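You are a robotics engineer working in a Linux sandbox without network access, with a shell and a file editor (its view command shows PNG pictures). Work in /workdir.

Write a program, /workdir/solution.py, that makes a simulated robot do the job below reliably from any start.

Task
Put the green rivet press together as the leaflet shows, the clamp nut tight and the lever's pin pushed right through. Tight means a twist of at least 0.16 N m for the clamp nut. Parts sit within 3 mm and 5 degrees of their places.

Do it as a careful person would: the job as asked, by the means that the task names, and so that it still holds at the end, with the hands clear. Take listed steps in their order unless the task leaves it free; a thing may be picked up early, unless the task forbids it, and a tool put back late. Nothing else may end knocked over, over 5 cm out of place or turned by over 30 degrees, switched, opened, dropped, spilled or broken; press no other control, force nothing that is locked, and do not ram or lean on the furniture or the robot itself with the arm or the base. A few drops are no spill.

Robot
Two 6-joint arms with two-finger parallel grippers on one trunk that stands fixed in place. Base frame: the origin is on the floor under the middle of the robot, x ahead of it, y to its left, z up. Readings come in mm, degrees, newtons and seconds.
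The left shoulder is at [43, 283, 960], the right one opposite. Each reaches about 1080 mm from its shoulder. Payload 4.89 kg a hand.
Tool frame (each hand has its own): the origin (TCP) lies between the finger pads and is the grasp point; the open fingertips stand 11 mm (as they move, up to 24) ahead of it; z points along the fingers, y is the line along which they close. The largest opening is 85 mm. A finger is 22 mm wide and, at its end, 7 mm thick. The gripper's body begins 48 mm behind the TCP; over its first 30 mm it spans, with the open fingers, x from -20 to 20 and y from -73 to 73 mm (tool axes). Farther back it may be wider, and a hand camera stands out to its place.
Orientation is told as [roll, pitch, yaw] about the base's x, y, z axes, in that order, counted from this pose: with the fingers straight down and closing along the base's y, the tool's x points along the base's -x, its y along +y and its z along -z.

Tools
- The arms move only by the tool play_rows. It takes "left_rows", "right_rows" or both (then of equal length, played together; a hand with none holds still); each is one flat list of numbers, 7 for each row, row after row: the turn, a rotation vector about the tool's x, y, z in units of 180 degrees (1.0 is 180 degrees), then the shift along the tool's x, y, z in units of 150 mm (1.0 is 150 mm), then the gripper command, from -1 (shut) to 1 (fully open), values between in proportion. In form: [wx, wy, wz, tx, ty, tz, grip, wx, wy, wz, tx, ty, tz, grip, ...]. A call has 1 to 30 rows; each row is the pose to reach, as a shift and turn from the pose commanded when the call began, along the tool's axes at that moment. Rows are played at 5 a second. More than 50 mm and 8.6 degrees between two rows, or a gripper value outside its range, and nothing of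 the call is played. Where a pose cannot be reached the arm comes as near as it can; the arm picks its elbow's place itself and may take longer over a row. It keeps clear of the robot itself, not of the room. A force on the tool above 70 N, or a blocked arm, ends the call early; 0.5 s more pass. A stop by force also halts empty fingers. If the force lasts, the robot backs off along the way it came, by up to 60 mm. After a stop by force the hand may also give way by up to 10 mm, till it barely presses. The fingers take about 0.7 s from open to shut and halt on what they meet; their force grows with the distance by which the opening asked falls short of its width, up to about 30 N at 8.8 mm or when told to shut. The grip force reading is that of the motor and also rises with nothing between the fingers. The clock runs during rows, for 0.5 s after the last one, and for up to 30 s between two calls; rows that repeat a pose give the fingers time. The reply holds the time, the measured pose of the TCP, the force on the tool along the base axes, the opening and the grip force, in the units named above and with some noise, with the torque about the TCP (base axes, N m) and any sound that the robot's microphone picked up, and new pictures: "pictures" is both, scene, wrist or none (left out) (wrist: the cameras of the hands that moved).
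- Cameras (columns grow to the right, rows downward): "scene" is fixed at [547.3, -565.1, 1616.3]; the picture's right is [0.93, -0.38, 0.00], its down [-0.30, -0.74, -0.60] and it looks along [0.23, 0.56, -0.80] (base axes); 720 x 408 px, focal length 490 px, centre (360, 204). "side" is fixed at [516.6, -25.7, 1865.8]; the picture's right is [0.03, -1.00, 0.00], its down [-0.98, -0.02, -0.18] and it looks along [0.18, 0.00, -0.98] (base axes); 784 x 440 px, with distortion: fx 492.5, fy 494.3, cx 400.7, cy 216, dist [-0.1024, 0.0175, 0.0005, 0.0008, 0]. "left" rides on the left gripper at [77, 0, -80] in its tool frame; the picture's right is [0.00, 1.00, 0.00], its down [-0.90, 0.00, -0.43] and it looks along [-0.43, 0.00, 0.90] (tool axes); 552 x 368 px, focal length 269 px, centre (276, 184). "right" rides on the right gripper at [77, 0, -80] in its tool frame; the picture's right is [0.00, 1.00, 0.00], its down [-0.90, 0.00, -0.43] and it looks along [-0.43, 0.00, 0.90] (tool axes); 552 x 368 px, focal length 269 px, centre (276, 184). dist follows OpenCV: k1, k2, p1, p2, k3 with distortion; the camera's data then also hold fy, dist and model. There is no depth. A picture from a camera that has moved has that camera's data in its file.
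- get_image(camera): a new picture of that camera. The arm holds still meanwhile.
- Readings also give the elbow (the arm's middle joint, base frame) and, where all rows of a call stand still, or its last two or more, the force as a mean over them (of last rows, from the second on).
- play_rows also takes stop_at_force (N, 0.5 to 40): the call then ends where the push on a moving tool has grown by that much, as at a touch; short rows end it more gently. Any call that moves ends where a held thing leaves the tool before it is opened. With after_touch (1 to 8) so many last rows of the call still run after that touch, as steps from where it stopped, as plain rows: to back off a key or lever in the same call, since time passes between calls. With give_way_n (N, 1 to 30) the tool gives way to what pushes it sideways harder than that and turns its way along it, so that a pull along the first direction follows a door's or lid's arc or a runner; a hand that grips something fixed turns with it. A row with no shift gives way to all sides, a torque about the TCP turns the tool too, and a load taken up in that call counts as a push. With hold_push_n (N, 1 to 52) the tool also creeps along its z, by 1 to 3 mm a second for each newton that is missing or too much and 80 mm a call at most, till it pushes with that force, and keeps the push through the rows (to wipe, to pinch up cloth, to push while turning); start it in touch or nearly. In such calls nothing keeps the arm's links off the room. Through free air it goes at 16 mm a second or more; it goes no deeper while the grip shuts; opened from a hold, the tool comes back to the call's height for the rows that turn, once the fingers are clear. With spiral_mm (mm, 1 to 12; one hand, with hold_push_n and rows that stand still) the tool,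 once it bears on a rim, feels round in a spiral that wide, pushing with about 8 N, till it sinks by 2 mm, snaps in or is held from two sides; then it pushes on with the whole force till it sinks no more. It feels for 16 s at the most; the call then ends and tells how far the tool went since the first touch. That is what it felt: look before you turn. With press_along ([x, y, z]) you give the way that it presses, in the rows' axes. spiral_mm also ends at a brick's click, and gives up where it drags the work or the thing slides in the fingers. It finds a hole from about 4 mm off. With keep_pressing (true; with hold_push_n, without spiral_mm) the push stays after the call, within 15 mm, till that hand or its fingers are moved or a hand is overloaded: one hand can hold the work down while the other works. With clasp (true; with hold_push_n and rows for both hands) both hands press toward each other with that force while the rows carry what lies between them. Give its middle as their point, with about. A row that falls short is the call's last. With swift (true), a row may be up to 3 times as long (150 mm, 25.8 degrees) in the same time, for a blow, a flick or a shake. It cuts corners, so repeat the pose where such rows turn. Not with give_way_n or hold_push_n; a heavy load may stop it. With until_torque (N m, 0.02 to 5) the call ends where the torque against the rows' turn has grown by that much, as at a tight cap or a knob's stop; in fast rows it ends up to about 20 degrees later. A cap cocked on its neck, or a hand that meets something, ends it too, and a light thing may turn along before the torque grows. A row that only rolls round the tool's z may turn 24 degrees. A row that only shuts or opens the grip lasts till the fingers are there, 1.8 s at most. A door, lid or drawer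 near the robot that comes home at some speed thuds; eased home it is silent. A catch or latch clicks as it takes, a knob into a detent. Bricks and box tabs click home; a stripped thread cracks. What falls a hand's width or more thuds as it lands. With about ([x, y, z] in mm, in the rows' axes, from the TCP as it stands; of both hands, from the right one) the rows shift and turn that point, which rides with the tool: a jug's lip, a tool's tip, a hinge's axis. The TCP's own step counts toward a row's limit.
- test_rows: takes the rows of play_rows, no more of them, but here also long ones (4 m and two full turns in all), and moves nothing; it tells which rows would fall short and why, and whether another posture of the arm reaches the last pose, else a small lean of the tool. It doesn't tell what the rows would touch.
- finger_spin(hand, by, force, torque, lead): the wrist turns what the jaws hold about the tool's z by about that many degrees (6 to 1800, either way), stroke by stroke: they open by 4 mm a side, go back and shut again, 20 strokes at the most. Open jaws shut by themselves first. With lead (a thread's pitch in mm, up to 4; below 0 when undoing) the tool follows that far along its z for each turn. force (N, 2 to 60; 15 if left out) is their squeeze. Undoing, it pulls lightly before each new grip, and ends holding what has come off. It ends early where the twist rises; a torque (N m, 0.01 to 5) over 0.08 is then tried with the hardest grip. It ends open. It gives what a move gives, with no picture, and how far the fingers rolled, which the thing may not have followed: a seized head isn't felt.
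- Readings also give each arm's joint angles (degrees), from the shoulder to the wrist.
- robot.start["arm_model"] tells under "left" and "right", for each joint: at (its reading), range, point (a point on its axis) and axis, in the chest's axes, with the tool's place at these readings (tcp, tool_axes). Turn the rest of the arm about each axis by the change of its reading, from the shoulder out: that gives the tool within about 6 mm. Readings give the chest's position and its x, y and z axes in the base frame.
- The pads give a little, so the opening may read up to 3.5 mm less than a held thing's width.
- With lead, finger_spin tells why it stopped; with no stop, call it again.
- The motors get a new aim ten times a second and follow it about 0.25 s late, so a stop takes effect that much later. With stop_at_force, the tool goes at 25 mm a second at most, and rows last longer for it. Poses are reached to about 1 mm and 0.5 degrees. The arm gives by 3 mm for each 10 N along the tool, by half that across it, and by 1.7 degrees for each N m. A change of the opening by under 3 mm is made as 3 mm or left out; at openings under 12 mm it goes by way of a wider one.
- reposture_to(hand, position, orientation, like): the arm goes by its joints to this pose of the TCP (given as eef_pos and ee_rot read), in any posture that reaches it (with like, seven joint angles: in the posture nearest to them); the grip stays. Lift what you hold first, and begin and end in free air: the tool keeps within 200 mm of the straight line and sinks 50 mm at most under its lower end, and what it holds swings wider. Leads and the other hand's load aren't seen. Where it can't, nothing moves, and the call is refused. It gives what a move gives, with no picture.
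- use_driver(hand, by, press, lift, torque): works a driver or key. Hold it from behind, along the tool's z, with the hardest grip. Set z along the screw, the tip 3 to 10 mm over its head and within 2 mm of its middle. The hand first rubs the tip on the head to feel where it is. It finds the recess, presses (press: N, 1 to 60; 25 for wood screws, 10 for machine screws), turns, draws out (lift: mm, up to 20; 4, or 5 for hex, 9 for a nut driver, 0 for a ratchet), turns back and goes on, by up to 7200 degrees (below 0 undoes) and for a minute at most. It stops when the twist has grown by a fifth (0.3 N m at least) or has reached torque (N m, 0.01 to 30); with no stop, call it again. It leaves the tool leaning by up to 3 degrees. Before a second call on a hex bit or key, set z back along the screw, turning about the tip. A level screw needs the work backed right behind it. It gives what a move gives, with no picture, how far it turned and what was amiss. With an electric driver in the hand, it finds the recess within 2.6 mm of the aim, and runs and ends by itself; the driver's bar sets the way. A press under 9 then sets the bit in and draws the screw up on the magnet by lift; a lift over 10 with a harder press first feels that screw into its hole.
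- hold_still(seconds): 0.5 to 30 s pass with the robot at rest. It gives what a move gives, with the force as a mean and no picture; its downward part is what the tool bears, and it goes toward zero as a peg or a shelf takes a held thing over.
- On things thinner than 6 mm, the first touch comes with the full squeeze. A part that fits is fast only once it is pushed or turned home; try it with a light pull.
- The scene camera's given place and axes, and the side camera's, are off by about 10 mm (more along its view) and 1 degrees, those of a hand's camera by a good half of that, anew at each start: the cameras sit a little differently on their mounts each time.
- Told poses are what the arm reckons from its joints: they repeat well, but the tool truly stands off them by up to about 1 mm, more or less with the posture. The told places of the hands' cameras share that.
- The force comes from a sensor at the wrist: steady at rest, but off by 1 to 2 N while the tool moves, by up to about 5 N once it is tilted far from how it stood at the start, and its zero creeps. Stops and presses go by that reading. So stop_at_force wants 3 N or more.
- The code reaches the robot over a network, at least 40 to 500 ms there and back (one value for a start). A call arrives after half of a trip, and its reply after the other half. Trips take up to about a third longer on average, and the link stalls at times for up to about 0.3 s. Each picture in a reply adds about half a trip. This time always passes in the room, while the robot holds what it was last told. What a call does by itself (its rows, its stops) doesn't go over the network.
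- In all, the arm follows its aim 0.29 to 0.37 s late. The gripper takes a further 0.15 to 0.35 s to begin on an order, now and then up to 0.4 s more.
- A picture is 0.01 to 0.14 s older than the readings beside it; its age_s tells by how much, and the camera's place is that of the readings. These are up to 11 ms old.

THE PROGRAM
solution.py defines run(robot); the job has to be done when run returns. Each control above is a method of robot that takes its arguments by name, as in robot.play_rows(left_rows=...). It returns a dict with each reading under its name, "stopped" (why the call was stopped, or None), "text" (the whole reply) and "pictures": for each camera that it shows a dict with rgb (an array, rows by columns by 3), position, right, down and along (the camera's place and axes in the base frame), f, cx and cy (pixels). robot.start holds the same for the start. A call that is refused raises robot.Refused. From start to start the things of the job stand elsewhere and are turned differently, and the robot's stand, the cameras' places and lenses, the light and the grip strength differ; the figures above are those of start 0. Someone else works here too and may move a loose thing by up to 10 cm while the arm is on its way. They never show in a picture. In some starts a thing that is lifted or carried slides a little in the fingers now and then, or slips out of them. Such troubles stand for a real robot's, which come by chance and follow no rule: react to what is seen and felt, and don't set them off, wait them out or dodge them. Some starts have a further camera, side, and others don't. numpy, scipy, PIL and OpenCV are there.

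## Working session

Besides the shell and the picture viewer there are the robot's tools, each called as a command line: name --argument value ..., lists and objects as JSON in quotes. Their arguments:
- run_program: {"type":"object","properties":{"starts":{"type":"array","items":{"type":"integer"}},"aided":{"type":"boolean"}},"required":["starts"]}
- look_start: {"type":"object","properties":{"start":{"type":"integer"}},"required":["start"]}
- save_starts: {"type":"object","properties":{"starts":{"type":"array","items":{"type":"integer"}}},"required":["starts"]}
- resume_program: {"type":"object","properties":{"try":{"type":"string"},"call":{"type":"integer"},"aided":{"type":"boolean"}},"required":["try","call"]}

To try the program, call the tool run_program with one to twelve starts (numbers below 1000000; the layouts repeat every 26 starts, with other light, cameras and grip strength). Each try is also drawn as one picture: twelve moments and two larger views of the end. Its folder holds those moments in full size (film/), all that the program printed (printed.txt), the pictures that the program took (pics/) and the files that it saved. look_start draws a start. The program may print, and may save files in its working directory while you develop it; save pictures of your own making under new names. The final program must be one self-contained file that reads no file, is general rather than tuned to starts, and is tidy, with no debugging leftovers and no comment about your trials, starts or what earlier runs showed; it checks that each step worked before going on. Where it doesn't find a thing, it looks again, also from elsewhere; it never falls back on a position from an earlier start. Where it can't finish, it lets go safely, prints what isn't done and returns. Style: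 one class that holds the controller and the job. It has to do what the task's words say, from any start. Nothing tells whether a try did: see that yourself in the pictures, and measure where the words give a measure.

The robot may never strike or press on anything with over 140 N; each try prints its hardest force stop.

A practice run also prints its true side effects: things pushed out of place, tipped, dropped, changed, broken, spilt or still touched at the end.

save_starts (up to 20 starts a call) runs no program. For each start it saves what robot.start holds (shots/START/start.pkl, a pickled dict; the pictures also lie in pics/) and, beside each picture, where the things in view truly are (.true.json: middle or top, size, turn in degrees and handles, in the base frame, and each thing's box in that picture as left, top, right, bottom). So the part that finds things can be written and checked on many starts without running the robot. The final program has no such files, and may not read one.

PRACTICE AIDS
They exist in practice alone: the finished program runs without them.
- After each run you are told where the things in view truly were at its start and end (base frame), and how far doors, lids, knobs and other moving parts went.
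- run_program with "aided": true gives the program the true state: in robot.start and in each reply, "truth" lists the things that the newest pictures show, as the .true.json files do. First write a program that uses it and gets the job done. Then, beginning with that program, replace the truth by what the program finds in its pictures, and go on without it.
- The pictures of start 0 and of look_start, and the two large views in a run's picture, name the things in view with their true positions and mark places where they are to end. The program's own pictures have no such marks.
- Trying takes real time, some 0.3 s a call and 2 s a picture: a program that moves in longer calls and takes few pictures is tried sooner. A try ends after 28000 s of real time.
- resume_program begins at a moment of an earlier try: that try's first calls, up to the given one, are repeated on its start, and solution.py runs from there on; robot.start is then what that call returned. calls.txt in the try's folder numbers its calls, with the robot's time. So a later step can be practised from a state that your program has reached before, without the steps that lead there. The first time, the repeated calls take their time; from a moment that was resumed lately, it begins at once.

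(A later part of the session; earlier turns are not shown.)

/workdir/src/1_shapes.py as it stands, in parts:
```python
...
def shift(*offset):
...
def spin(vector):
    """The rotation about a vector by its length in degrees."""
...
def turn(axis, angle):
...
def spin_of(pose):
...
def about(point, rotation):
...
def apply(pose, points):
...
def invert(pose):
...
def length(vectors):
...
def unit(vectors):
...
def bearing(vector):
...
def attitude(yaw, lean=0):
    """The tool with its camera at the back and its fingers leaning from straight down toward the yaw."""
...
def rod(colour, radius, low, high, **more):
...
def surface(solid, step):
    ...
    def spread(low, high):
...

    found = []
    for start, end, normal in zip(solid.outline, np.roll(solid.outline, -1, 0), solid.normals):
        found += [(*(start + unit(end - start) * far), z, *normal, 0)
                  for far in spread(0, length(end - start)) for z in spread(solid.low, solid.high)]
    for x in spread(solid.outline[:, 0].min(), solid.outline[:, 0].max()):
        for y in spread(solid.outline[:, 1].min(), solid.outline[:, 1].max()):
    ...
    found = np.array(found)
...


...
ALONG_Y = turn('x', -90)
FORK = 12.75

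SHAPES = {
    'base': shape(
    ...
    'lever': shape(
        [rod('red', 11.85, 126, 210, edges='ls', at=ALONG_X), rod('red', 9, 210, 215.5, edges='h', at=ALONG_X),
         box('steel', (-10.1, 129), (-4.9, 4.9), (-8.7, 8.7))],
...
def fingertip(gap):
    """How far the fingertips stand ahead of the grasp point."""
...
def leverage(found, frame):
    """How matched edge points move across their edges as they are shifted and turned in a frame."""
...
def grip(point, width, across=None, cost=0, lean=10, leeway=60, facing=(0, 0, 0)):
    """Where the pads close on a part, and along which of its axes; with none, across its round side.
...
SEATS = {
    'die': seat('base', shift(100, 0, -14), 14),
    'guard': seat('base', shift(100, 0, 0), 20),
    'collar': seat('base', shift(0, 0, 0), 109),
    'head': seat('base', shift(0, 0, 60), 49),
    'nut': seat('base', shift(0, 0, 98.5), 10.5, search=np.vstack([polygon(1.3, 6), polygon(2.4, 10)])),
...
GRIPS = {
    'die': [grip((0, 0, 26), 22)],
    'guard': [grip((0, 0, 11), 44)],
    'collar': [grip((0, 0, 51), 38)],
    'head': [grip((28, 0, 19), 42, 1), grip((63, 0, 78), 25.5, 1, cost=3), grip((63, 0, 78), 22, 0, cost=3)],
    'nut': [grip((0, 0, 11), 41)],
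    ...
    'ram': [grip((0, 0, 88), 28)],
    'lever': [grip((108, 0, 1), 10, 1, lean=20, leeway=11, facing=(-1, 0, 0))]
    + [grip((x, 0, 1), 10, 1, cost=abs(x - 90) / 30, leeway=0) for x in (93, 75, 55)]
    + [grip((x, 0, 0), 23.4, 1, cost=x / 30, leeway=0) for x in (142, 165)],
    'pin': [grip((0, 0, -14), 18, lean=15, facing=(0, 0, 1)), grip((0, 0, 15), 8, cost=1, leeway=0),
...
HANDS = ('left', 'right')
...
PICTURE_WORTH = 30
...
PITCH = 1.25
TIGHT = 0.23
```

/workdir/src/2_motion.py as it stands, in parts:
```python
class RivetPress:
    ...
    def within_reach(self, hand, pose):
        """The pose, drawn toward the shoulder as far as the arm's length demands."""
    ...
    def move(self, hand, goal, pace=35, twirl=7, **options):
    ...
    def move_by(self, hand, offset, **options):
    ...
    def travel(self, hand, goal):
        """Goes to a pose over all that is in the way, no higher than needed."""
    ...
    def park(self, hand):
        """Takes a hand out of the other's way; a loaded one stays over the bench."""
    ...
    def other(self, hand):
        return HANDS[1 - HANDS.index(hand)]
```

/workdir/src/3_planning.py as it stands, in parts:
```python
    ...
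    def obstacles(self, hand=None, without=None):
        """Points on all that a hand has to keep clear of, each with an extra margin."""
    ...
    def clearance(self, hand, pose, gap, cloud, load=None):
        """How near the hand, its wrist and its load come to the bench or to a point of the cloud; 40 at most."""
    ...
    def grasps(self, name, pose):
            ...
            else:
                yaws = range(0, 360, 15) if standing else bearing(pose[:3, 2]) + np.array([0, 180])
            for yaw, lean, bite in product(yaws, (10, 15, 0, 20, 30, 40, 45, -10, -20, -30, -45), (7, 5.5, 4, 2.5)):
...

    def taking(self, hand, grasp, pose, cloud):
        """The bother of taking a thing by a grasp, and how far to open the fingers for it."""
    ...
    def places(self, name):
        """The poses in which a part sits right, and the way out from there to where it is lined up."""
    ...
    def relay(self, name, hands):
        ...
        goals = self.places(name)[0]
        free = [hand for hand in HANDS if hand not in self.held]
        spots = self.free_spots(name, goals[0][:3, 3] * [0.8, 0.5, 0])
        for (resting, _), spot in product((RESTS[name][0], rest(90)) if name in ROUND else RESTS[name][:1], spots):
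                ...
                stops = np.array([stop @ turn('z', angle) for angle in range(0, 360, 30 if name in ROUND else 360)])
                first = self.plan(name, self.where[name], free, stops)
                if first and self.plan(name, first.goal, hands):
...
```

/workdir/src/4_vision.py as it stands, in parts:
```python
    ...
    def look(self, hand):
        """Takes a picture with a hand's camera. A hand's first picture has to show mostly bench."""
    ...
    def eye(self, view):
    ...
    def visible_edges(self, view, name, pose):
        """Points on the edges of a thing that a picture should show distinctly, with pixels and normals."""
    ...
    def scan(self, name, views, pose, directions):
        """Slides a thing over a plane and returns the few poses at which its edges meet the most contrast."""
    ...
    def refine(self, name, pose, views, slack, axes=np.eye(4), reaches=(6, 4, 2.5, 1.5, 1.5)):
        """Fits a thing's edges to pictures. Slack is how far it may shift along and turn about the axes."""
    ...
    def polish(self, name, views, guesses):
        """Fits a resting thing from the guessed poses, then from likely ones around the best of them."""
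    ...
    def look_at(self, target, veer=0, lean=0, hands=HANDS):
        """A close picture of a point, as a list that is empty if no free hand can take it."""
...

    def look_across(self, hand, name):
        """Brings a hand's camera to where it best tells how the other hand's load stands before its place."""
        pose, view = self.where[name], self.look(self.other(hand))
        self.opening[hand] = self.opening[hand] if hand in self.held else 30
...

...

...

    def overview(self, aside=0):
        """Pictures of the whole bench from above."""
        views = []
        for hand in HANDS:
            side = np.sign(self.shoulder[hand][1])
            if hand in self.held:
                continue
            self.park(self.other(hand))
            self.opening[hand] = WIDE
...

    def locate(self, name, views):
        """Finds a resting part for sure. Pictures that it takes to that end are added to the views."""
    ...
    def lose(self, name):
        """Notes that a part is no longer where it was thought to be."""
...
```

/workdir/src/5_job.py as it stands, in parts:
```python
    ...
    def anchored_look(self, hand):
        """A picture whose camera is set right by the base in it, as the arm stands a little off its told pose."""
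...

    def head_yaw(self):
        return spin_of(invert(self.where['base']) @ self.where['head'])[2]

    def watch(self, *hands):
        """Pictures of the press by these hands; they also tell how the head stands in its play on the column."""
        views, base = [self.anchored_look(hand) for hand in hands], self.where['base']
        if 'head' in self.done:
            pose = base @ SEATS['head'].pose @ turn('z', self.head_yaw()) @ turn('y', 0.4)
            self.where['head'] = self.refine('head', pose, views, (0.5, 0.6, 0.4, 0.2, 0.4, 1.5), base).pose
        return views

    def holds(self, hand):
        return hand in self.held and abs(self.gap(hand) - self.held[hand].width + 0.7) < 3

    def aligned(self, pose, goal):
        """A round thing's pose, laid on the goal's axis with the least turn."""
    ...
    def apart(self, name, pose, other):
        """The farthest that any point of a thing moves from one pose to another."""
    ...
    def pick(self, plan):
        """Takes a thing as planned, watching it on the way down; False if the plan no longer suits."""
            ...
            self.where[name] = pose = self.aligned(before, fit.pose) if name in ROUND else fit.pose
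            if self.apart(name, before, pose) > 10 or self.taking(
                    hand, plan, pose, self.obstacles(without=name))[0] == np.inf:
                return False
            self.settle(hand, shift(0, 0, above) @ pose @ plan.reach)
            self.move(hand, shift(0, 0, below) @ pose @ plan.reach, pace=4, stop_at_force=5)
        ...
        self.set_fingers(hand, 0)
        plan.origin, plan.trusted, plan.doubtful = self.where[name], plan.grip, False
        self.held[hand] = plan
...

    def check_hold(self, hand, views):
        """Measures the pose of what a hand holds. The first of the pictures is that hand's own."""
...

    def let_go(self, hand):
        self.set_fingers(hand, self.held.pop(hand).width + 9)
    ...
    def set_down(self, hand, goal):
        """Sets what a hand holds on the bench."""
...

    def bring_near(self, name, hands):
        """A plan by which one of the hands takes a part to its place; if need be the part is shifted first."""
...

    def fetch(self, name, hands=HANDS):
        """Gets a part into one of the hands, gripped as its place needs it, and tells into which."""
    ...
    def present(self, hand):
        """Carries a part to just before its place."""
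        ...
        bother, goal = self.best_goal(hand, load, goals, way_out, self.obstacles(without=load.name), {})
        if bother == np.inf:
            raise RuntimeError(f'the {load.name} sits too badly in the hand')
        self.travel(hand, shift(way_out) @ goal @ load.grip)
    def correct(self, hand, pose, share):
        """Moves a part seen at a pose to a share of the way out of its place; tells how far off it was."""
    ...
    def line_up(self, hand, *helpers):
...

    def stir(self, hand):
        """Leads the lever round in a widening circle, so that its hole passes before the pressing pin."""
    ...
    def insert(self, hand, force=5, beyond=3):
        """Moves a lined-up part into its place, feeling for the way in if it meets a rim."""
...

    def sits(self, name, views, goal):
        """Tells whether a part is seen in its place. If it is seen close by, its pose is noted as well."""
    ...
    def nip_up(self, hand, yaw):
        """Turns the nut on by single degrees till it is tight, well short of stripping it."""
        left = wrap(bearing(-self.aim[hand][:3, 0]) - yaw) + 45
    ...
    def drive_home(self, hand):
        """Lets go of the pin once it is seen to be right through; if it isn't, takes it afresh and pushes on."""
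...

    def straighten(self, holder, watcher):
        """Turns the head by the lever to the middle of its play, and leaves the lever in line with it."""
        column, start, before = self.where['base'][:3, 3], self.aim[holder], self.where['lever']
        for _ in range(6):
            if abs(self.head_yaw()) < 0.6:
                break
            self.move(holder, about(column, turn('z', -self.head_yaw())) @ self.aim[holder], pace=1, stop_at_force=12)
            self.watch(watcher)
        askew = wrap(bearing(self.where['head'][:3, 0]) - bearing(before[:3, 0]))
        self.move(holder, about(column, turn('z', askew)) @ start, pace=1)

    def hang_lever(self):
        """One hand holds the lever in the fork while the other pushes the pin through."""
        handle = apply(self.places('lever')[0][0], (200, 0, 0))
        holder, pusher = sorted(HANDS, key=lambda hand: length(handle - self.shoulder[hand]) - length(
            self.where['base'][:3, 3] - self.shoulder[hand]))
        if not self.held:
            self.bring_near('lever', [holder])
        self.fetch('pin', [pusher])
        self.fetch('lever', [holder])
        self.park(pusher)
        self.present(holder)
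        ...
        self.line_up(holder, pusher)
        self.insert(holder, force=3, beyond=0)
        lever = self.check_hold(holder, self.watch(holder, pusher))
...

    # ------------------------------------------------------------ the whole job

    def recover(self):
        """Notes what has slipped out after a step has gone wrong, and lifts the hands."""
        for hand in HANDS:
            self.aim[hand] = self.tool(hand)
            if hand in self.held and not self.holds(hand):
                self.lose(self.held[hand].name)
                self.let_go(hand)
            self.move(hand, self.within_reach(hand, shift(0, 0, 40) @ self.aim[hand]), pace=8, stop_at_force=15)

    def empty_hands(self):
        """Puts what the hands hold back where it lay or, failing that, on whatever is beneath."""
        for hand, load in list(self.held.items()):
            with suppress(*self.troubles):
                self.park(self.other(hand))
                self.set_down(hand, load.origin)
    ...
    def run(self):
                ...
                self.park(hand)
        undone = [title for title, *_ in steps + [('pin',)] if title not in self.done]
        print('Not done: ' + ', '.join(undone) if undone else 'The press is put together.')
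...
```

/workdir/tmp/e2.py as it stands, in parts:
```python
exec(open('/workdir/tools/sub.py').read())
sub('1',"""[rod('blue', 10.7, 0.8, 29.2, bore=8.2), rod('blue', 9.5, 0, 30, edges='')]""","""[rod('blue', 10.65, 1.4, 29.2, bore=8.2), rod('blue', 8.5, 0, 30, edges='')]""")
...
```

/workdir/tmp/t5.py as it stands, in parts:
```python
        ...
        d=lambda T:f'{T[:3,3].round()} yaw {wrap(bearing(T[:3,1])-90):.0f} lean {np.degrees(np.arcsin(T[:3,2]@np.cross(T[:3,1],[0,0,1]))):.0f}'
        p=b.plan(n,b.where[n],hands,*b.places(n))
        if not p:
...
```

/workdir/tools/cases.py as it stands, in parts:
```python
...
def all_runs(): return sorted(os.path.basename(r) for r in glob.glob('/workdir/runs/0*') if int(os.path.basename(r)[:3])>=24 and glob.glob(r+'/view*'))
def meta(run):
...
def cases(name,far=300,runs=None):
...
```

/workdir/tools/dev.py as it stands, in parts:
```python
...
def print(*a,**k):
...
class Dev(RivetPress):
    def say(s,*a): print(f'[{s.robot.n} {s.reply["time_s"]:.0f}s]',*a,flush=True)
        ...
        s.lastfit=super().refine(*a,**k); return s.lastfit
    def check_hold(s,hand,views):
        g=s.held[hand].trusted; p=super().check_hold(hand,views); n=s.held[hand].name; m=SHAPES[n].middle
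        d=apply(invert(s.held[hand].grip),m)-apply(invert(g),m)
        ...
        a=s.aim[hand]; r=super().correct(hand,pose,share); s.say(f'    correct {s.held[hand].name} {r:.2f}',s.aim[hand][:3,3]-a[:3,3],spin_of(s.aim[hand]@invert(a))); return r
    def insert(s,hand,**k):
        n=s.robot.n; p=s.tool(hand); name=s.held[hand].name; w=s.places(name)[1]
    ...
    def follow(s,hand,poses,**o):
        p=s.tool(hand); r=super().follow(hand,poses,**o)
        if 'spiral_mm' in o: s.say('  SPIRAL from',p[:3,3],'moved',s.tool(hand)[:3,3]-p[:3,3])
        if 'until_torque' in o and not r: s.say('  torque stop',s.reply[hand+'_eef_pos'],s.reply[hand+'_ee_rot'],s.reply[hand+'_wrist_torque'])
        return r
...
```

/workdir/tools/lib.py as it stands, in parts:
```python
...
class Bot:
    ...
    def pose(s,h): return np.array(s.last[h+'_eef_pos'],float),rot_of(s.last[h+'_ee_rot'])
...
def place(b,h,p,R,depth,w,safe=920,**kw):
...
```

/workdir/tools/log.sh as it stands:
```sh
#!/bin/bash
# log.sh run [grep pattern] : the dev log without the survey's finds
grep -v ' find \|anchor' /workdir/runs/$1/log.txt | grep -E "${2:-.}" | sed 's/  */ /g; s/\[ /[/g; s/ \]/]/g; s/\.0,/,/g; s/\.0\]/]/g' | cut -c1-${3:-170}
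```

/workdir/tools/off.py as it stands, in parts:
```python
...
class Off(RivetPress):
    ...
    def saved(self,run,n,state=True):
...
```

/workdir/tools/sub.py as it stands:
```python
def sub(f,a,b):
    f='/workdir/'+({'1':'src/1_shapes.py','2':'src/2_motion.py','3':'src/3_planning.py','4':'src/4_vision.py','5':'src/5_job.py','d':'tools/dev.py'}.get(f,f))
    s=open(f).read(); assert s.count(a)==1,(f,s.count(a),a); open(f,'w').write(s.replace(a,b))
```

```bash
cd /workdir; export OMP_NUM_THREADS=1 OPENBLAS_NUM_THREADS=1; cat > tmp/t31.py <<'E'
# lever polish on pick views
exec(open('/workdir/tools/cases.py').read())
for run in all_runs():
    k=0
    for v in meta(run):
        t=(v['truth'] or {}).get('lever')
        if t is None or 'lever' not in v['where'] or any(l['name']=='lever' for l in v['held'].values()) or 'lever' in v['done'] or 'ram' not in v['done']: continue
        if length((v['tools'][v['hand']][:3,3]-t['centre'])[:2])>60 or v['tools'][v['hand']][2,3]>860: continue
        k+=1
        if k>6: break
        b=Off(); w=b.saved(run,v['n']); t0=time.time(); f=b.polish('lever',[w],[b.where['lever']])
        print(run,v['n'],f"d {length(v['pos']-t['centre']):.0f} sup {f.support:.2f} col {f.colour:.2f} err",apply(f.pose,SHAPES['lever'].middle)-t['centre'],f"roll {np.degrees(np.arctan2(f.pose[2,1],f.pose[2,2])):.0f} true tilt {t['tilt']} {time.time()-t0:.1f}s")
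E
python tmp/t31.py; python tmp/t2.py 17 6 4 10 0 1
```

```text
024_start0 554 d 194 sup 0.66 col 0.76 err [ 0.7  4.  -5.1] roll 3 true tilt 3 0.9s
024_start0 557 d 174 sup 0.57 col 0.72 err [ 0.5  5.5 -4.7] roll 3 true tilt 3 0.8s
024_start0 680 d 160 sup 0.70 col 0.42 err [-0.7 -0.8 -0.9] roll -10 true tilt 10 0.7s
024_start0 683 d 131 sup 0.78 col 0.42 err [-0.4 -0.7 -0.9] roll -8 true tilt 10 0.7s
025_start3 470 d 169 sup 0.82 col 0.42 err [0.1 0.2 1.2] roll 2 true tilt 1 0.8s
025_start3 473 d 144 sup 0.73 col 0.41 err [ 0.1 -0.2  1.2] roll 1 true tilt 1 0.7s
025_start4 459 d 168 sup 0.76 col 0.43 err [ 0.2  1.2 -1.6] roll -0 true tilt 0 0.8s
025_start4 462 d 140 sup 0.74 col 0.42 err [-0.2  0.8 -1.3] roll -1 true tilt 0 0.8s
025_start5 511 d 168 sup 0.80 col 0.41 err [0.6 0.5 0.4] roll -0 true tilt 1 0.7s
025_start5 516 d 144 sup 0.77 col 0.41 err [0.4 1.1 0.7] roll -1 true tilt 1 0.8s
025_start5 520 d 157 sup 0.81 col 0.40 err [0.6 0.9 0.9] roll -1 true tilt 1 0.9s
025_start5 524 d 170 sup 0.77 col 0.42 err [0.6 1.2 1.1] roll -3 true tilt 1 0.7s
025_start5 527 d 146 sup 0.80 col 0.40 err [0.2 1.7 1.5] roll -1 true tilt 1 0.8s
025_start6 574 d 168 sup 0.72 col 0.29 err [ 0.  -0.7  0. ] roll 48 true tilt 45 0.8s
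025_start6 577 d 168 sup 0.73 col 0.31 err [-0.  -0.7  0.2] roll 48 true tilt 45 0.7s
025_start6 580 d 159 sup 0.68 col 0.24 err [ 0.1 -0.5  0.3] roll 48 true tilt 45 0.8s
025_start6 583 d 137 sup 0.69 col 0.26 err [ 0.2 -0.3  0.4] roll 48 true tilt 45 0.8s
025_start7 466 d 159 sup 0.81 col 0.43 err [-1.2  0.4 -0.4] roll -0 true tilt 1 0.8s
025_start7 469 d 128 sup 0.80 col 0.39 err [-1.3  0.  -0.1] roll -1 true tilt 1 0.8s
025_start7 593 d 168 sup 0.76 col 0.44 err [-0.2  0.4  1.2] roll -9 true tilt 9 0.8s
025_start7 597 d 161 sup 0.74 col 0.43 err [-0.4  0.6  1.2] roll -10 true tilt 9 0.8s
025_start7 600 d 130 sup 0.71 col 0.43 err [-0.8  0.6  1.1] roll -10 true tilt 9 0.8s
025_start7 707 d 161 sup 0.75 col 0.43 err [-0.7  0.1  1.3] roll -9 true tilt 9 0.8s
025_start8 508 d 170 sup 0.81 col 0.42 err [-0.  -0.4 -0.1] roll -1 true tilt 1 0.8s
025_start8 511 d 143 sup 0.81 col 0.42 err [-0.  -0.5 -0.4] roll 1 true tilt 1 0.8s
025_start8 646 d 169 sup 0.77 col 0.42 err [ 0.2 -0.  -0.3] roll 6 true tilt 9 0.8s
025_start8 649 d 143 sup 0.77 col 0.42 err [ 0.1 -0.1 -0.1] roll 7 true tilt 9 0.8s
17 hea 65/86 lev 86/85 col 68/93 gua 69/93 spr 71/85 nut 71/71 die 40/72 ram 58/81 pin 60/64 blo 47/68 cra 37/60 50s
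 6 hea 72/84 lev 63/80 col 67/77 gua 66/91 spr 68/92 nut 61/92 die 35/79 ram 56/80 pin 42/74 blo 52/61 cra 47/71 50s
 4 hea 76/79 lev 80/74 col 58/66 gua 67/82 spr 61/69 nut 62/80 die 44/69 ram 41/62 pin 59/59 blo 52/59 cra 43/67 51s
10 hea 74/85 lev 86/82 col 62/92 gua 64/95 spr 48/87 nut 71/84 die 43/77 ram 37/80 pin 47/67 blo 57/67 cra 43/74 49s
 0 hea 61/76 lev 87/89 col 67/95 gua 57/69 **99,0 spr 63/88 nut 68/92 die 42/73 ram 44/75 pin 49/83 blo 57/70 cra 40/57 50s
 1 hea 40/75 lev 86/65 col 63/64 gua 64/66 spr 61/65 nut 68/81 die 42/65 ram 71/89 pin 32/54 blo 51/56 cra 40/45 **13,-0 47s
```

```bash
cd /workdir; export OMP_NUM_THREADS=1 OPENBLAS_NUM_THREADS=1; python - <<'E'
exec(open('/workdir/tools/sub.py').read())
def between(f,a,b,new):
    p='/workdir/'+{'3':'src/3_planning.py','4':'src/4_vision.py','5':'src/5_job.py','d':'tools/dev.py'}[f]; s=open(p).read()
    assert s.count(a)==1,(a,s.count(a)); i=s.index(a); j=s.index(b,i+len(a)); open(p,'w').write(s[:i]+new+s[j:])
open('/workdir/tools/sub.py','a').write('''def between(f,a,b,new):
    p='/workdir/'+{'1':'src/1_shapes.py','2':'src/2_motion.py','3':'src/3_planning.py','4':'src/4_vision.py','5':'src/5_job.py','d':'tools/dev.py'}[f]; s=open(p).read()
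    assert s.count(a)==1,(a,s.count(a)); i=s.index(a); j=s.index(b,i+len(a)); open(p,'w').write(s[:i]+new+s[j:])
''')
sub('1',"FORK = 12.75\n","FORK = 12.75\nHANDLE = 11.85\n")
sub('1',"rod('red', 11.85, 126","rod('red', HANDLE, 126")
sub('1',"grip((x, 0, 0), 23.4, 1, cost=x / 30, leeway=0)","grip((x, 0, 0), 23.4, cost=x / 30, leeway=0)")
sub('3',"""        found = []
        for spot in GRIPS[name]:
            centre, level = apply(pose, spot.point), pose
            standing = spot.across is None and abs(pose[2, 2]) > 0.9
""","""        found, axis = [], pose[:3, 0 if name == 'lever' else 2]
        for spot in GRIPS[name]:
            centre, level = apply(pose, spot.point), pose
            standing = spot.across is None and abs(axis[2]) > 0.9
""")
sub('3',"else bearing(pose[:3, 2]) + np.array([0, 180])","else bearing(axis) + np.array([0, 180])")

between('4',"        pose, view = self.where[name], self.look(self.other(hand))","    def overview(",
'''        carrier = self.other(hand)
        pose, view = self.where[name], self.look(carrier)
        self.opening[hand] = self.opening[hand] if hand in self.held else 30
        gap = round(self.gap(hand)) if hand in self.held else 30
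        wrist = np.column_stack([self.posture(carrier, self.aim[carrier]).joints, [60] * 3])
        cloud = np.vstack([self.obstacles(hand), wrist])
        cloud = np.vstack([cloud, cloud - np.append(self.places(name)[1], 0)])

        def knowledge(picture):
            rows = leverage(self.visible_edges(picture, name, pose), pose)
            return rows.T @ rows / max(1, len(rows) / PICTURE_WORTH)

        known, options = knowledge(view) + np.eye(6) / 25, []
        for yaw, lean, far in product(range(-90, 91, 15), (20, 40, 55), (140, 180, 230, 290, 360)):
            tool = shift(pose[:3, 3]) @ attitude(yaw, lean) @ shift(-apply(self.mount[hand], (0, -0.2 * far, far)))
            posture = self.posture(hand, tool)
            if (posture.stretch < 795 and abs(posture.roll) < 165
                    and self.clearance(hand, tool, gap, cloud, self.held.get(hand)) >= 20):
                picture = SimpleNamespace(**{**vars(view), 'hand': hand, 'told': tool @ self.mount[hand],
                                             'tools': {**view.tools, hand: tool}, 'gaps': {**view.gaps, hand: gap}})
                options.append((np.trace(np.linalg.inv(known + knowledge(picture))[:3, :3]), tool))
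        for _, tool in sorted(options, key=lambda option: option[0])[:7:2]:
            with suppress(RuntimeError):
                self.travel(hand, tool)
                return

''')

between('5',"    def head_yaw(self):","    def holds(",
'''    def watch(self, *hands):
        """Pictures of the press by these hands; they also tell how the head stands in its play on the column."""
        views, base = [self.anchored_look(hand) for hand in hands], self.where['base']
        if 'head' in self.done:
            yaws = spin_of(invert(base) @ self.where['head'])[2], -1.5, 0, 1.5
            fits = [self.refine('head', base @ SEATS['head'].pose @ turn('z', yaw) @ turn('y', 0.4), views,
                                (0.5, 0.6, 0.4, 0.2, 0.4, 1.5), base) for yaw in yaws]
            fit = max(fits, key=lambda fit: fit.support)
            self.where['head'] = fit.pose if fit.support > 0.4 else self.where['head']
        return views

''')
sub('5',"""            if self.apart(name, before, pose) > 10 or self.taking(
                    hand, plan, pose, self.obstacles(without=name))[0] == np.inf:
                return False
""","""            if (self.apart(name, before, pose) > 10 or abs((pose @ plan.reach)[2, 1]) > 0.1
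                    or self.taking(hand, plan, pose, self.obstacles(without=name))[0] == np.inf):
                return False
""")
sub('5',"plan.origin, plan.trusted, plan.doubtful = self.where[name], plan.grip, False","plan.origin, plan.trusted, plan.doubtful, plan.outside = self.where[name], plan.grip, False, None")
between('5',"    def check_hold(self, hand, views):","    def let_go(",
'''    def check_hold(self, hand, views, least=0.3):
        """Measures the pose of what a hand holds. The first of the pictures is that hand's own.

        The part is taken to have slid or tilted between the pads only if that fits the pictures clearly better."""
        load = self.held[hand]
        name, alone = load.name, len(views) == 1
        if not self.holds(hand):
            raise RuntimeError(f'the {name} has slipped out')
        if name == 'pin' and load.width == 18 and self.gap(hand) < 17:
            load.width, load.trusted = 16, turn('z', 30) @ load.trusted
        tool = shift(views[0].offset) @ views[0].tools[hand]
        pose, give = tool @ invert(load.trusted), 1 if name == 'lever' else 0.15
        fit = self.refine(name, pose, views, (1, 0.5, 0.7, 0.15, give, give), tool)
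        if fit.support < 0.75 or (name == 'lever' and not alone):
            pads, plane = apply(tool, (0, 0, fingertip(load.width) - 6)), tool[:3, [0, 2]].T
            tilted = [about(pads, spin(tool[:3, 1] * angle)) @ pose for angle in (0, -3, 3, -7, 7, -14, 14, -24, 24)]
            tilted += [self.scan(name, views, guess, plane)[0] for guess in tilted]
            for guesses, tilt in ((self.scan(name, views, pose, plane), give), (tilted, 3)):
                rival = self.fits(name, views, guesses, (3, 0.5, 3, 0.15, tilt, give), tool)[0]
                fit = rival if rival.support > fit.support + (0.2 if alone else 0.06) else fit
        if fit.support < least:
            raise RuntimeError(f'the {name} does not sit right in the hand')
        load.grip, self.where[name] = invert(fit.pose) @ tool, fit.pose
        if not alone or self.apart(name, pose, fit.pose) > 2.5:
            load.trusted, load.doubtful = load.grip, alone
        return fit.pose

''')
between('5',"    def bring_near(self, name, hands):","    def fetch(",
'''    def roll_upright(self):
        """Rolls the lever under the shut fingertips till its bar stands on edge, as the jaws need it."""
        pose, cloud, up = self.where['lever'], self.obstacles(without='lever'), np.array([0, 0, 40])
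        aside, ways = np.cross([0, 0, HANDLE], pose[:3, 0]) * np.arctan2(pose[2, 1], pose[2, 2]), []
        for hand, along, flip in product(self.free_hands(), (140, 168, 196), (0, 180)):
            top = apply(pose, (along, 0, 0)) + (0, 0, HANDLE + fingertip(0))
            start, end = (shift(top + share * aside) @ attitude(bearing(aside) + flip) for share in (-0.5, 1.5))
            ways.append((max(self.bother(hand, tool, up, (0, 0), cloud) for tool in (start, end)), hand, start))
        bother, hand, start = min(ways, key=lambda way: way[0])
        if bother == np.inf:
            raise RuntimeError('the lever lies on its side where no hand can roll it')
        self.park(self.other(hand))
        self.opening[hand] = 0
        self.travel(hand, shift(up) @ start)
        if not self.move(hand, shift(0, 0, -5) @ start, pace=2, stop_at_force=3):
            self.move_by(hand, 2 * aside, pace=2, hold_push_n=5)
        self.move_by(hand, up, pace=8)
        self.lose('lever')

    def bring_near(self, name, hands):
        """A plan by which one of the hands takes a part to its place; if need be the part is shifted first."""
        for _ in range(6):
            if name not in self.where:
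                self.locate(name, self.look_at(self.last_seen[name]))
            if name == 'lever' and abs(self.where[name][2, 1]) > 0.26:
                self.roll_upright()
                continue
            plan = self.plan(name, self.where[name], hands)
            if plan:
                return plan
            plan = self.relay(name, hands)
            if self.pick(plan):
                self.set_down(plan.hand, plan.goal)
        raise RuntimeError(f'the {name} does not come within reach')

''')
sub('2',"""        return HANDS[1 - HANDS.index(hand)]
""","""        return HANDS[1 - HANDS.index(hand)]

    def free_hands(self):
        return [hand for hand in HANDS if hand not in self.held]
""")
sub('3',"""        free = [hand for hand in HANDS if hand not in self.held]
""","")
sub('3',"self.where[name], free, stops)","self.where[name], self.free_hands(), stops)")
sub('4',"""        for hand in HANDS:
            side = np.sign(self.shoulder[hand][1])
            if hand in self.held:
                continue
""","""        for hand in self.free_hands():
            side = np.sign(self.shoulder[hand][1])
""")
sub('5',"        if bother == np.inf:\n            raise RuntimeError(f'the {load.name} sits too badly","        if bother == np.inf or not load.fitting:\n            raise RuntimeError(f'the {load.name} sits too badly")
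between('5',"    def stir(self, hand):","    def sits(",
'''    def insert(self, hand, *helpers, forces=(5, 5), beyond=3):
        """Moves a lined-up part into its place and returns the pose in which it is seen there.

        Where it meets a rim it backs off and tries a little aside. Once the pin is in the fork, it is the lever
        that is moved aside instead."""
        load, lined_up = self.held[hand], dict(self.aim)
        place, (goals, way_out) = SEATS[load.name], self.places(load.name)
        inward, end, force = -unit(way_out), self.tool(hand)[:3, 3] - way_out, forces[0]
        searches = {side: list(place.search @ self.where[place.parent][:3, :3].T) for side in HANDS}
        load.outside = self.aim[hand]

        def left():
            return (end - self.tool(hand)[:3, 3]) @ inward

        while True:
            self.move_by(hand, inward * (left() + beyond), pace=2, stop_at_force=force)
            if left() < min(3, 0.6 + place.depth / 2) or not self.holds(hand):
                pose = self.check_hold(hand, self.watch(hand, *helpers), least=0)
                if length((pose - self.places(load.name)[0][0])[:3, 3]) < 5:
                    return pose
                raise RuntimeError(f'the {load.name} has shifted in the fingers')
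            mover = self.other(hand) if load.name == 'pin' and left() < place.depth - 5 else hand
            if not searches[mover]:
                raise RuntimeError(f'the {load.name} does not go in')
            self.move_by(hand, -inward * (6 if load.name == 'pin' else 2.5), pace=3)
            self.aim[hand] = self.tool(hand)
            advance = (self.aim[mover] - lined_up[mover])[:3, 3] @ inward * inward
            self.move(mover, shift(advance + searches[mover].pop(0)) @ lined_up[mover], pace=1.5, stop_at_force=8)
            force = min(force + 4, forces[1])

''')
sub('5',"place, (goals, way_out) = SEATS[load.name], self.places(load.name)","place, way_out = SEATS[load.name], self.places(load.name)[1]")
sub('5','"""Turns the nut on by single degrees till it is tight, well short of stripping it."""','"""Turns the nut on by single degrees till it is tight, with a margin for the sensor\'s noise."""')
between('5',"    def straighten(self, holder, watcher):","    def hang_lever(",
'''    def straighten(self, holder, watcher):
        """Leads the lever, and with it the head, to the middle of their play, and lowers it onto the ram."""
        base = self.where['base']
        for _ in range(4):
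            lever = invert(base) @ self.check_hold(holder, self.watch(holder, watcher))
            pivot, yaw = lever[:3, 3], bearing(lever[:3, 0])
            if abs(pivot[1]) < 0.5 and abs(yaw) < 0.4:
                break
            change = shift(0, -pivot[1], 0) @ about(pivot, turn('z', -yaw))
            self.move(holder, base @ change @ invert(base) @ self.aim[holder], pace=1, stop_at_force=12)
        change = about(pivot, turn('y', LEVER_DROOP - 0.7 + np.degrees(lever[2, 0])))
        self.move(holder, base @ change @ invert(base) @ self.aim[holder], pace=2, stop_at_force=6)

    def is_pinned(self, holder):
        """Tells by a light pull whether the pin holds the lever."""
        hung = self.aim[holder]
        loose = self.move_by(holder, 8 * unit(self.places('lever')[1]), pace=1, stop_at_force=5)
        self.move(holder, hung, pace=2, stop_at_force=8)
        return not loose

''')
between('5',"        self.insert(holder, force=3, beyond=0)","    # ------------------------------------------------------------ the whole job",
'''        self.correct(holder, self.insert(holder, pusher, forces=(3, 3), beyond=0), 0)
        self.correct(holder, self.check_hold(holder, self.watch(holder, pusher)), 0)
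        self.present(pusher)
        self.line_up(pusher)
        if not self.holds(holder):
            raise RuntimeError('the lever has slipped out')
        self.insert(pusher, forces=(14, 26), beyond=8)
        if not self.is_pinned(holder):
            raise RuntimeError('the pin has missed the hole in the lever')
        self.done.add('lever')
        try:
            if self.drive_home(pusher):
                self.done.add('pin')
            self.straighten(holder, pusher)
        finally:
            self.let_go(holder)
            self.move_by(holder, (0, 0, 40), pace=8)
        resting = self.where['base'] @ shift(63, 0, 142) @ turn('y', LEVER_DROOP)
        if self.sits('lever', self.watch(holder, pusher), resting):
            self.done.add('straightening')

''')
sub('1',"TIGHT = 0.23\n","TIGHT = 0.23\nLEVER_DROOP = 2.2\n")
between('5',"    def recover(self):","    def empty_hands(",
'''    def recover(self):
        """After a step has gone wrong: draws back what was on its way in, notes what has slipped, lifts the hands."""
        self.aim = {hand: self.tool(hand) for hand in HANDS}
        for hand, load in sorted(self.held.items(), key=lambda item: item[1].name != 'pin'):
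            if not self.holds(hand):
                self.lose(load.name)
                self.let_go(hand)
            elif load.outside is not None:
                self.move(hand, load.outside, pace=4, stop_at_force=30 if load.name == 'pin' else 12)
                load.outside, load.doubtful = None, True
        for hand in HANDS:
            self.move(hand, self.within_reach(hand, shift(0, 0, 40) @ self.aim[hand]), pace=8, stop_at_force=15)

''')
sub('5',"steps + [('pin',)] if","steps + [('pin',), ('straightening',)] if")
# dev hooks
sub('d',"    def check_hold(s,hand,views):\n        g=s.held[hand].trusted; p=super().check_hold(hand,views)","    def check_hold(s,hand,views,**k):\n        g=s.held[hand].trusted; p=super().check_hold(hand,views,**k)")
between('d',"    def insert(s,hand,**k):","    def look_across(",
'''    def insert(s,hand,*h,**k):
        n=s.robot.n; p=s.tool(hand); name=s.held[hand].name; w=s.places(name)[1]; s.pushing=(hand,p,w); s.pecks=[]
        try: return super().insert(hand,*h,**k)
        finally: s.pushing=None; s.say(f'  push {name}','PECKS'*(len(s.pecks)>1),' '.join(s.pecks),s.reply[hand+'_ft_force'])
    def is_pinned(s,hand):
        p=s.tool(hand); r=super().is_pinned(hand); s.say('  pinned',r,s.tool(hand)[:3,3]-p[:3,3],s.reply[hand+'_ft_force']); return r
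    def roll_upright(s):
        p=s.where['lever']; s.say('  ROLL',np.degrees(np.arctan2(p[2,1],p[2,2]))); super().roll_upright()
    def relay(s,name,hands):
        t=time.time(); p=super().relay(name,hands); a=s.where[name]@p.reach; b=p.goal@p.grip; d=lambda T:f'yaw {bearing(T[:3,1])-90:.0f} lean {np.degrees(np.arcsin(T[:3,2]@np.cross(T[:3,1],[0,0,1]))):.0f}'
        s.say(f'  RELAY {name} {p.hand} cost {p.cost:.1f} open {p.opening} w {p.width} pick {a[:3,3]} {d(a)} -> {b[:3,3]} {d(b)} {time.time()-t:.0f}s'); return p
    def settle(s,hand,goal):
        try: super().settle(hand,goal)
        except RuntimeError: s.say('  SHORT',goal[:3,3],s.tool(hand)[:3,3],s.reply['text'][:300].replace(chr(10),' | ')); raise
''')
sub('d',"        if 'spiral_mm' in o: s.say('  SPIRAL from',p[:3,3],'moved',s.tool(hand)[:3,3]-p[:3,3])\n",
"        if getattr(s,'pushing',None) and s.pushing[0]==hand and o.get('stop_at_force') not in(None,8): _,q,w=s.pushing; s.pecks.append(f'{(s.tool(hand)[:3,3]-q[:3,3]+w)@unit(w):.1f}')\n")
E
sed -i 's/b.plan(n,b.where\[n\],hands,\*b.places(n))/b.plan(n,b.where[n],hands)/g' tmp/t5.py
tools/build.sh dev; (python tmp/t5.py 0 1 2 3 4 5 6 7 8 9 > tmp/o1.txt & python tmp/t5.py 10 11 12 13 14 15 16 17 18 19 > tmp/o2.txt; wait); cat tmp/o1.txt tmp/o2.txt | grep -E 'start|relay|FAIL|lever|pin' | sed 's/  */ /g; s/\. / /g; s/\.\]/]/g'
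```

```text
1659 solution.py
start 0 [790 100]
 relay pin right 4.8 27 [ 870 -307 770] yaw 11 lean 20 -> [615 30 770] yaw 0 lean 20
 pin left 4.2 36 [617 30 770] yaw 0 lean 15 -> [757 37 924] yaw 0 lean 15 5s
 relay lever left 3.0 28 [ 705 -179 781] yaw -90 lean 10 -> [670 333 772] yaw -90 lean 14
 lever right 1.3 28 [670 288 772] yaw 90 lean 20 -> [790 -77 930] yaw 90 lean 17 2s
start 1 [840 50]
 relay head left 5.2 44 [971 92 836] yaw -53 lean 30 -> [730 205 837] yaw 90 lean 30
 relay pin right 5.5 26 [ 997 -308 770] yaw 23 lean 10 -> [708 0 770] yaw 0 lean 10
 pin left 4.2 36 [677 0 770] yaw 0 lean 15 -> [807 -13 924] yaw 0 lean 15 4s
 relay lever left 4.3 28 [ 755 -239 780] yaw -90 lean 30 -> [730 293 772] yaw -90 lean 34
 lever right 1.9 28 [730 254 771] yaw 90 lean 30 -> [ 840 -131 930] yaw 90 lean 27 3s
start 2 [790 100]
 relay pin right 2.9 36 [ 842 -324 770] yaw 6 lean 15 -> [617 30 770] yaw 0 lean 15
 pin left 4.2 36 [617 30 770] yaw 0 lean 15 -> [757 37 924] yaw 0 lean 15 3s
 lever right 1.4 28 [764 -89 771] yaw 3 lean 20 -> [790 -77 930] yaw 90 lean 17 0s
start 3 [790 200]
 pin left 5.6 36 [ 831 -188 768] yaw -8 lean 40 -> [747 137 922] yaw 0 lean 40 1s
 lever right 1.4 28 [ 773 -137 771] yaw 101 lean 20 -> [790 23 930] yaw 90 lean 17 0s
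start 4 [840 50]
 relay pin right 2.9 36 [ 769 -390 770] yaw 27 lean 15 -> [677 0 770] yaw 0 lean 15
 pin left 4.2 36 [677 0 770] yaw 0 lean 15 -> [807 -13 924] yaw 0 lean 15 3s
 lever right 1.3 28 [ 811 -211 773] yaw 68 lean 20 -> [ 840 -127 930] yaw 90 lean 17 0s
start 5 [790 0]
 relay pin right 3.8 26 [ 960 -269 770] yaw 30 lean 10 -> [648 -30 770] yaw 0 lean 10
 pin left 4.3 36 [617 -30 770] yaw 0 lean 15 -> [757 -63 924] yaw 0 lean 15 3s
 lever right 1.5 28 [ 618 -243 771] yaw -80 lean 20 -> [ 790 -177 930] yaw 90 lean 17 0s
start 6 [790 50]
 relay pin right 4.0 26 [ 898 -367 770] yaw -14 lean 10 -> [648 0 770] yaw 0 lean 10
 pin left 4.3 36 [617 0 770] yaw 0 lean 15 -> [757 -13 924] yaw 0 lean 15 4s
 lever right 1.5 28 [ 733 -311 771] yaw -104 lean 20 -> [ 790 -127 930] yaw 90 lean 17 0s
start 7 [790 100]
 relay pin right 2.9 36 [ 935 -323 770] yaw 5 lean 15 -> [617 90 770] yaw 0 lean 15
 pin left 4.2 36 [617 90 770] yaw 0 lean 15 -> [757 37 924] yaw 0 lean 15 3s
 lever right 6.3 19 [740 -72 774] yaw 149 lean 30 -> [790 -82 933] yaw 90 lean 27 0s
start 8 [790 200]
 pin left 4.9 36 [ 716 -246 769] yaw -3 lean 30 -> [751 137 923] yaw 0 lean 30 1s
 lever right 2.0 28 [656 31 771] yaw -119 lean 15 -> [790 25 930] yaw 90 lean 12 0s
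start 9 [790 50]
 relay pin right 3.8 26 [ 959 -256 770] yaw 8 lean 10 -> [678 -0 770] yaw 0 lean 10
 pin left 4.3 36 [647 0 770] yaw 0 lean 15 -> [757 -13 924] yaw 0 lean 15 4s
 lever right 2.2 19 [ 751 -255 771] yaw -80 lean 20 -> [ 790 -127 930] yaw 90 lean 17 0s
start 10 [790 150]
 relay pin right 3.8 26 [ 900 -261 770] yaw -33 lean 10 -> [648 30 770] yaw 0 lean 10
 pin left 4.2 36 [617 30 770] yaw 0 lean 15 -> [757 87 924] yaw 0 lean 15 5s
 lever right 5.4 28 [ 722 -205 775] yaw 80 lean 30 -> [790 -33 934] yaw 90 lean 27 0s
start 11 [790 100]
 relay pin right 2.9 36 [ 755 -357 770] yaw -5 lean 15 -> [617 60 770] yaw 0 lean 15
 pin left 4.2 36 [617 60 770] yaw 0 lean 15 -> [757 37 924] yaw 0 lean 15 4s
 relay lever left 2.3 28 [680 -87 771] yaw -33 lean 10 -> [670 331 771] yaw -90 lean 10
 lever right 1.3 28 [670 288 772] yaw 90 lean 20 -> [790 -77 930] yaw 90 lean 17 1s
start 12 [790 200]
 relay pin right 2.9 36 [ 964 -182 770] yaw 19 lean 15 -> [617 150 770] yaw 0 lean 15
 pin left 4.2 36 [617 150 770] yaw 0 lean 15 -> [757 137 924] yaw 0 lean 15 3s
 lever right 8.2 19 [685 4 775] yaw -25 lean 30 -> [790 17 934] yaw 90 lean 27 0s
start 13 [790 0]
 relay pin right 2.9 36 [ 895 -428 770] yaw 16 lean 15 -> [617 -30 770] yaw 0 lean 15
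 pin left 4.3 36 [617 -30 770] yaw 0 lean 15 -> [757 -63 924] yaw 0 lean 15 3s
 lever right 4.8 19 [ 725 -161 771] yaw -22 lean 20 -> [ 790 -177 930] yaw 90 lean 17 0s
start 14 [790 0]
 relay pin right 3.0 36 [ 937 -327 770] yaw 2 lean 10 -> [619 -30 770] yaw 0 lean 10
 pin left 4.3 36 [617 -30 770] yaw 0 lean 15 -> [757 -63 924] yaw 0 lean 15 3s
 relay lever right 2.9 28 [ 705 -306 780] yaw 90 lean 15 -> [700 216 773] yaw 90 lean 11
 lever right 1.3 28 [700 198 772] yaw 90 lean 20 -> [ 790 -177 930] yaw 90 lean 17 2s
start 15 [790 100]
 pin left 4.3 36 [ 758 -201 770] yaw -20 lean 15 -> [757 37 924] yaw 0 lean 15 1s
 relay lever left 3.0 28 [ 705 -179 781] yaw -90 lean 10 -> [700 363 772] yaw -90 lean 14
 lever right 3.7 28 [700 313 773] yaw 90 lean 30 -> [790 -81 931] yaw 90 lean 27 2s
start 16 [790 100]
 relay pin right 2.9 36 [ 805 -304 770] yaw 24 lean 15 -> [647 30 770] yaw 0 lean 15
 pin left 4.2 36 [647 30 770] yaw 0 lean 15 -> [757 37 924] yaw 0 lean 15 4s
 lever right 1.4 28 [ 653 -276 771] yaw -70 lean 20 -> [790 -77 930] yaw 90 lean 17 0s
start 17 [790 50]
 relay pin right 2.9 36 [ 768 -268 770] yaw 18 lean 15 -> [647 0 770] yaw 0 lean 15
 pin left 4.3 36 [647 0 770] yaw 0 lean 15 -> [757 -13 924] yaw 0 lean 15 3s
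 relay lever left 3.3 28 [ 705 -227 781] yaw -90 lean 15 -> [700 305 772] yaw -90 lean 19
 lever right 1.3 28 [700 258 772] yaw 90 lean 20 -> [ 790 -127 930] yaw 90 lean 17 3s
start 18 [790 0]
 relay pin right 2.9 36 [ 744 -432 770] yaw -28 lean 15 -> [647 -30 770] yaw 0 lean 15
 pin left 4.3 36 [647 -30 770] yaw 0 lean 15 -> [757 -63 924] yaw 0 lean 15 3s
 lever right 1.4 28 [ 631 -261 771] yaw 72 lean 20 -> [ 790 -177 930] yaw 90 lean 17 0s
start 19 [840 150]
 relay head left 4.6 40 [978 190 837] yaw -14 lean 20 -> [632 138 837] yaw -135 lean 20
 relay pin right 2.9 36 [ 916 -282 770] yaw -10 lean 15 -> [647 30 770] yaw 0 lean 15
 pin left 4.2 36 [647 30 770] yaw 0 lean 15 -> [807 87 924] yaw 0 lean 15 3s
 relay lever right 2.5 28 [ 755 -154 780] yaw 90 lean 10 -> [610 38 773] yaw 90 lean 6
 lever right 1.3 28 [610 18 772] yaw 90 lean 20 -> [840 -27 930] yaw 90 lean 17 3s
```

```bash
cd /workdir; export OMP_NUM_THREADS=1 OPENBLAS_NUM_THREADS=1; python - <<'E'
exec(open('/workdir/tools/sub.py').read())
sub('1',"""    'lever': [grip((108, 0, 1), 10, 1, lean=20, leeway=11, facing=(-1, 0, 0))]
    + [grip((x, 0, 1), 10, 1, cost=abs(x - 90) / 30, leeway=0) for x in (93, 75, 55)]""",
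"""    'lever': [grip((108, 0, 1), 10, 1, lean=20, leeway=11, facing=(-1, 0, 0)),
              grip((90, 0, 1), 10, 1, cost=1, lean=25, leeway=6, facing=(-1, 0, 0))]
    + [grip((x, 0, 1), 10, 1, cost=abs(x - 90) / 30, leeway=0) for x in (90, 75, 55)]""")
E
(python tmp/t5.py 0 1 14 7 > tmp/o1.txt & python tmp/t5.py 15 17 19 11 12 > tmp/o2.txt; wait); cat tmp/o1.txt tmp/o2.txt | grep -E 'start|FAIL|lever' | sed 's/  */ /g; s/\. / /g; s/\.\]/]/g'; tools/log.sh 025_start2 'spring' | head -40
```

```text
start 0 [790 100]
 lever right 3.8 28 [ 705 -205 781] yaw 90 lean 20 -> [790 -58 931] yaw 90 lean 13 0s
start 1 [840 50]
 lever right 3.8 28 [ 755 -255 781] yaw 90 lean 20 -> [ 840 -108 931] yaw 90 lean 13 0s
start 14 [790 0]
 lever right 3.9 28 [ 705 -305 781] yaw 90 lean 20 -> [ 790 -158 931] yaw 90 lean 13 0s
start 7 [790 100]
 lever right 6.3 19 [740 -72 774] yaw 149 lean 30 -> [790 -82 933] yaw 90 lean 27 0s
start 15 [790 100]
 lever right 3.8 28 [ 705 -205 781] yaw 90 lean 20 -> [790 -58 931] yaw 90 lean 13 0s
start 17 [790 50]
 lever right 3.8 28 [ 705 -255 781] yaw 90 lean 20 -> [ 790 -108 931] yaw 90 lean 13 0s
start 19 [840 150]
 lever right 4.0 28 [ 755 -158 779] yaw 90 lean 30 -> [840 -11 929] yaw 90 lean 23 0s
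start 11 [790 100]
 relay lever left 2.3 28 [680 -87 771] yaw -33 lean 10 -> [670 331 771] yaw -90 lean 10
 lever right 1.3 28 [670 288 772] yaw 90 lean 20 -> [790 -77 930] yaw 90 lean 17 1s
start 12 [790 200]
 lever right 8.2 19 [685 4 775] yaw -25 lean 30 -> [790 17 934] yaw 90 lean 27 0s
[345 789s] STEP fit spring cpu 119
[345 789s] plan spring left cost 2.0 open 40 w 22 pick [891.3 134.4 778.9] yaw -30 lean 10 -> [788.5 -3.8 888.5] yaw 74 lean 10 2s
[348 795s] polish spring col 0.61 sup 0.78 err [0.4 -0.8 -0.4] true [894, 134, 755] yaw 82 tilt 0
[351 799s] polish spring col 0.52 sup 0.72 err [0.9 -1.2 -0.2] true [894, 134, 755] yaw 82 tilt 0
[359 810s] hold spring gap 21.6 shift [3.1 -0.2 7.4] turn [0. -1.9 -0.] sup 0.74 DOUBT err [0.3 -0.1 1.3] true [893, 133, 790] yaw 78 tilt 0
[365 822s] hold spring gap 21.6 shift [0. 0. 0.8] turn [-0. -1.2 0.] sup 0.67 DOUBT err [0.4 0.1 0.8] true [789, -2, 872] yaw -163 tilt 2
[366 824s] correct spring 2.62 [0.1 2.8 0.8] [-1.3 0. 0.]
[367 824s] hold spring gap 21.6 shift [0.2 0.1 -0.2] turn [0. 0.1 -0.] sup 0.59 DOUBT err [-0.6 -0.3 1.6] true [790, 0, 873] yaw -163 tilt 3
[368 826s] correct spring 1.42 [0.2 -0.1 -0.9] [1.1 0. -0.]
[369 826s] hold spring gap 21.6 shift [0.2 0. 0.6] turn [-0. -1.1 0.] sup 0.66 DOUBT err [0.3 -0.3 1.] true [789, 1, 872] yaw -163 tilt 2
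[370 827s] correct spring 1.28 [0.3 0.3 0.7] [-1.3 0. 0.]
[371 827s] hold spring gap 21.6 shift [0.6 0.1 0.] turn [0. -2.9 -0.] sup 0.65 DOUBT err [-0.3 -0.4 1.8] true [790, 0, 872] yaw -163 tilt 3
[372 829s] correct spring 1.14 [-0.1 1.5 -0.3] [-1.7 0. 0.]
spring: the right hand does not get to where it should
[389 860s] hold spring gap 21.1 shift [-10.3 0. -12.1] turn [-0. 0.8 0.] sup 0.66 DOUBT err [0.2 -9.2 -5.9] true [789, 0, 892] yaw 14 tilt 1
[390 863s] correct spring 16.42 [0.8 9.7 -13.3] [-3.5 -0. -0.]
[391 863s] hold spring gap 21.1 shift [-0.2 -0. 0.1] turn [0. 0.1 -0.] sup 0.46 DOUBT err [-0.6 -9.8 -5.2] true [790, 9, 879] yaw 14 tilt 3
[392 865s] correct spring 0.59 [0.3 0.2 -0.4] [-0.3 -0.1 -0.]
[395 871s] ACROSS spring [736.5, -91.3, 1003.3] [-0.1, -39.8, 59.9] 7s
[397 871s] hold spring gap 21.1 shift [-0.1 0.1 0.] turn [-0. 0. 0.] sup 0.47 err [-0.5 -10.5 -5.2] true [791, 10, 879] yaw 14 tilt 3
[398 874s] correct spring 0.93 [-0.6 -0. -0.4] [0.3 0.1 0.]
[401 882s] push spring left -1.8 calls 1 [1, -0.9, 0.6]
[404 886s] sits spring False [1.5 -1.6 1.1] sup 0.30 col 0.00 err [69.2 74.7 114.5] true [722, -77, 751] yaw -114 tilt 90
[404 886s] LOSE spring err [67.1 75.5 111.] true [722, -77, 751] yaw -114 tilt 90
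[404 886s] TROUBLE RuntimeError('the spring does not sit in its place') ['logged', 'fit']
spring: the spring does not sit in its place
[418 916s] sits spring False [0.4 -0.2 -2.7] sup 0.31 col 0.00 err [68.1 76.1 110.6] true [722, -77, 751] yaw -114 tilt 90
[421 920s] refind spring [720.6 -77.9 750.5] up -0.0 views 1 col 0.60 sup 0.66 err [-1.4 -0.9 -0.5] 2s
[425 926s] refind spring [720.7 -77.8 750.6] up -0.0 views 2 col 0.68 sup 0.73 err [-1.3 -0.8 -0.4] 3s
[425 926s] plan spring none 1s
[425 926s] plan spring none 2s
[425 926s] plan spring none 2s
[425 926s] plan spring none 2s
[425 926s] plan spring none 1s
[425 926s] plan spring none 2s
[425 926s] plan spring none 1s
[425 926s] plan spring none 1s
[425 926s] plan spring none 2s
[425 926s] plan spring none 2s
[425 926s] plan spring none 3s
```

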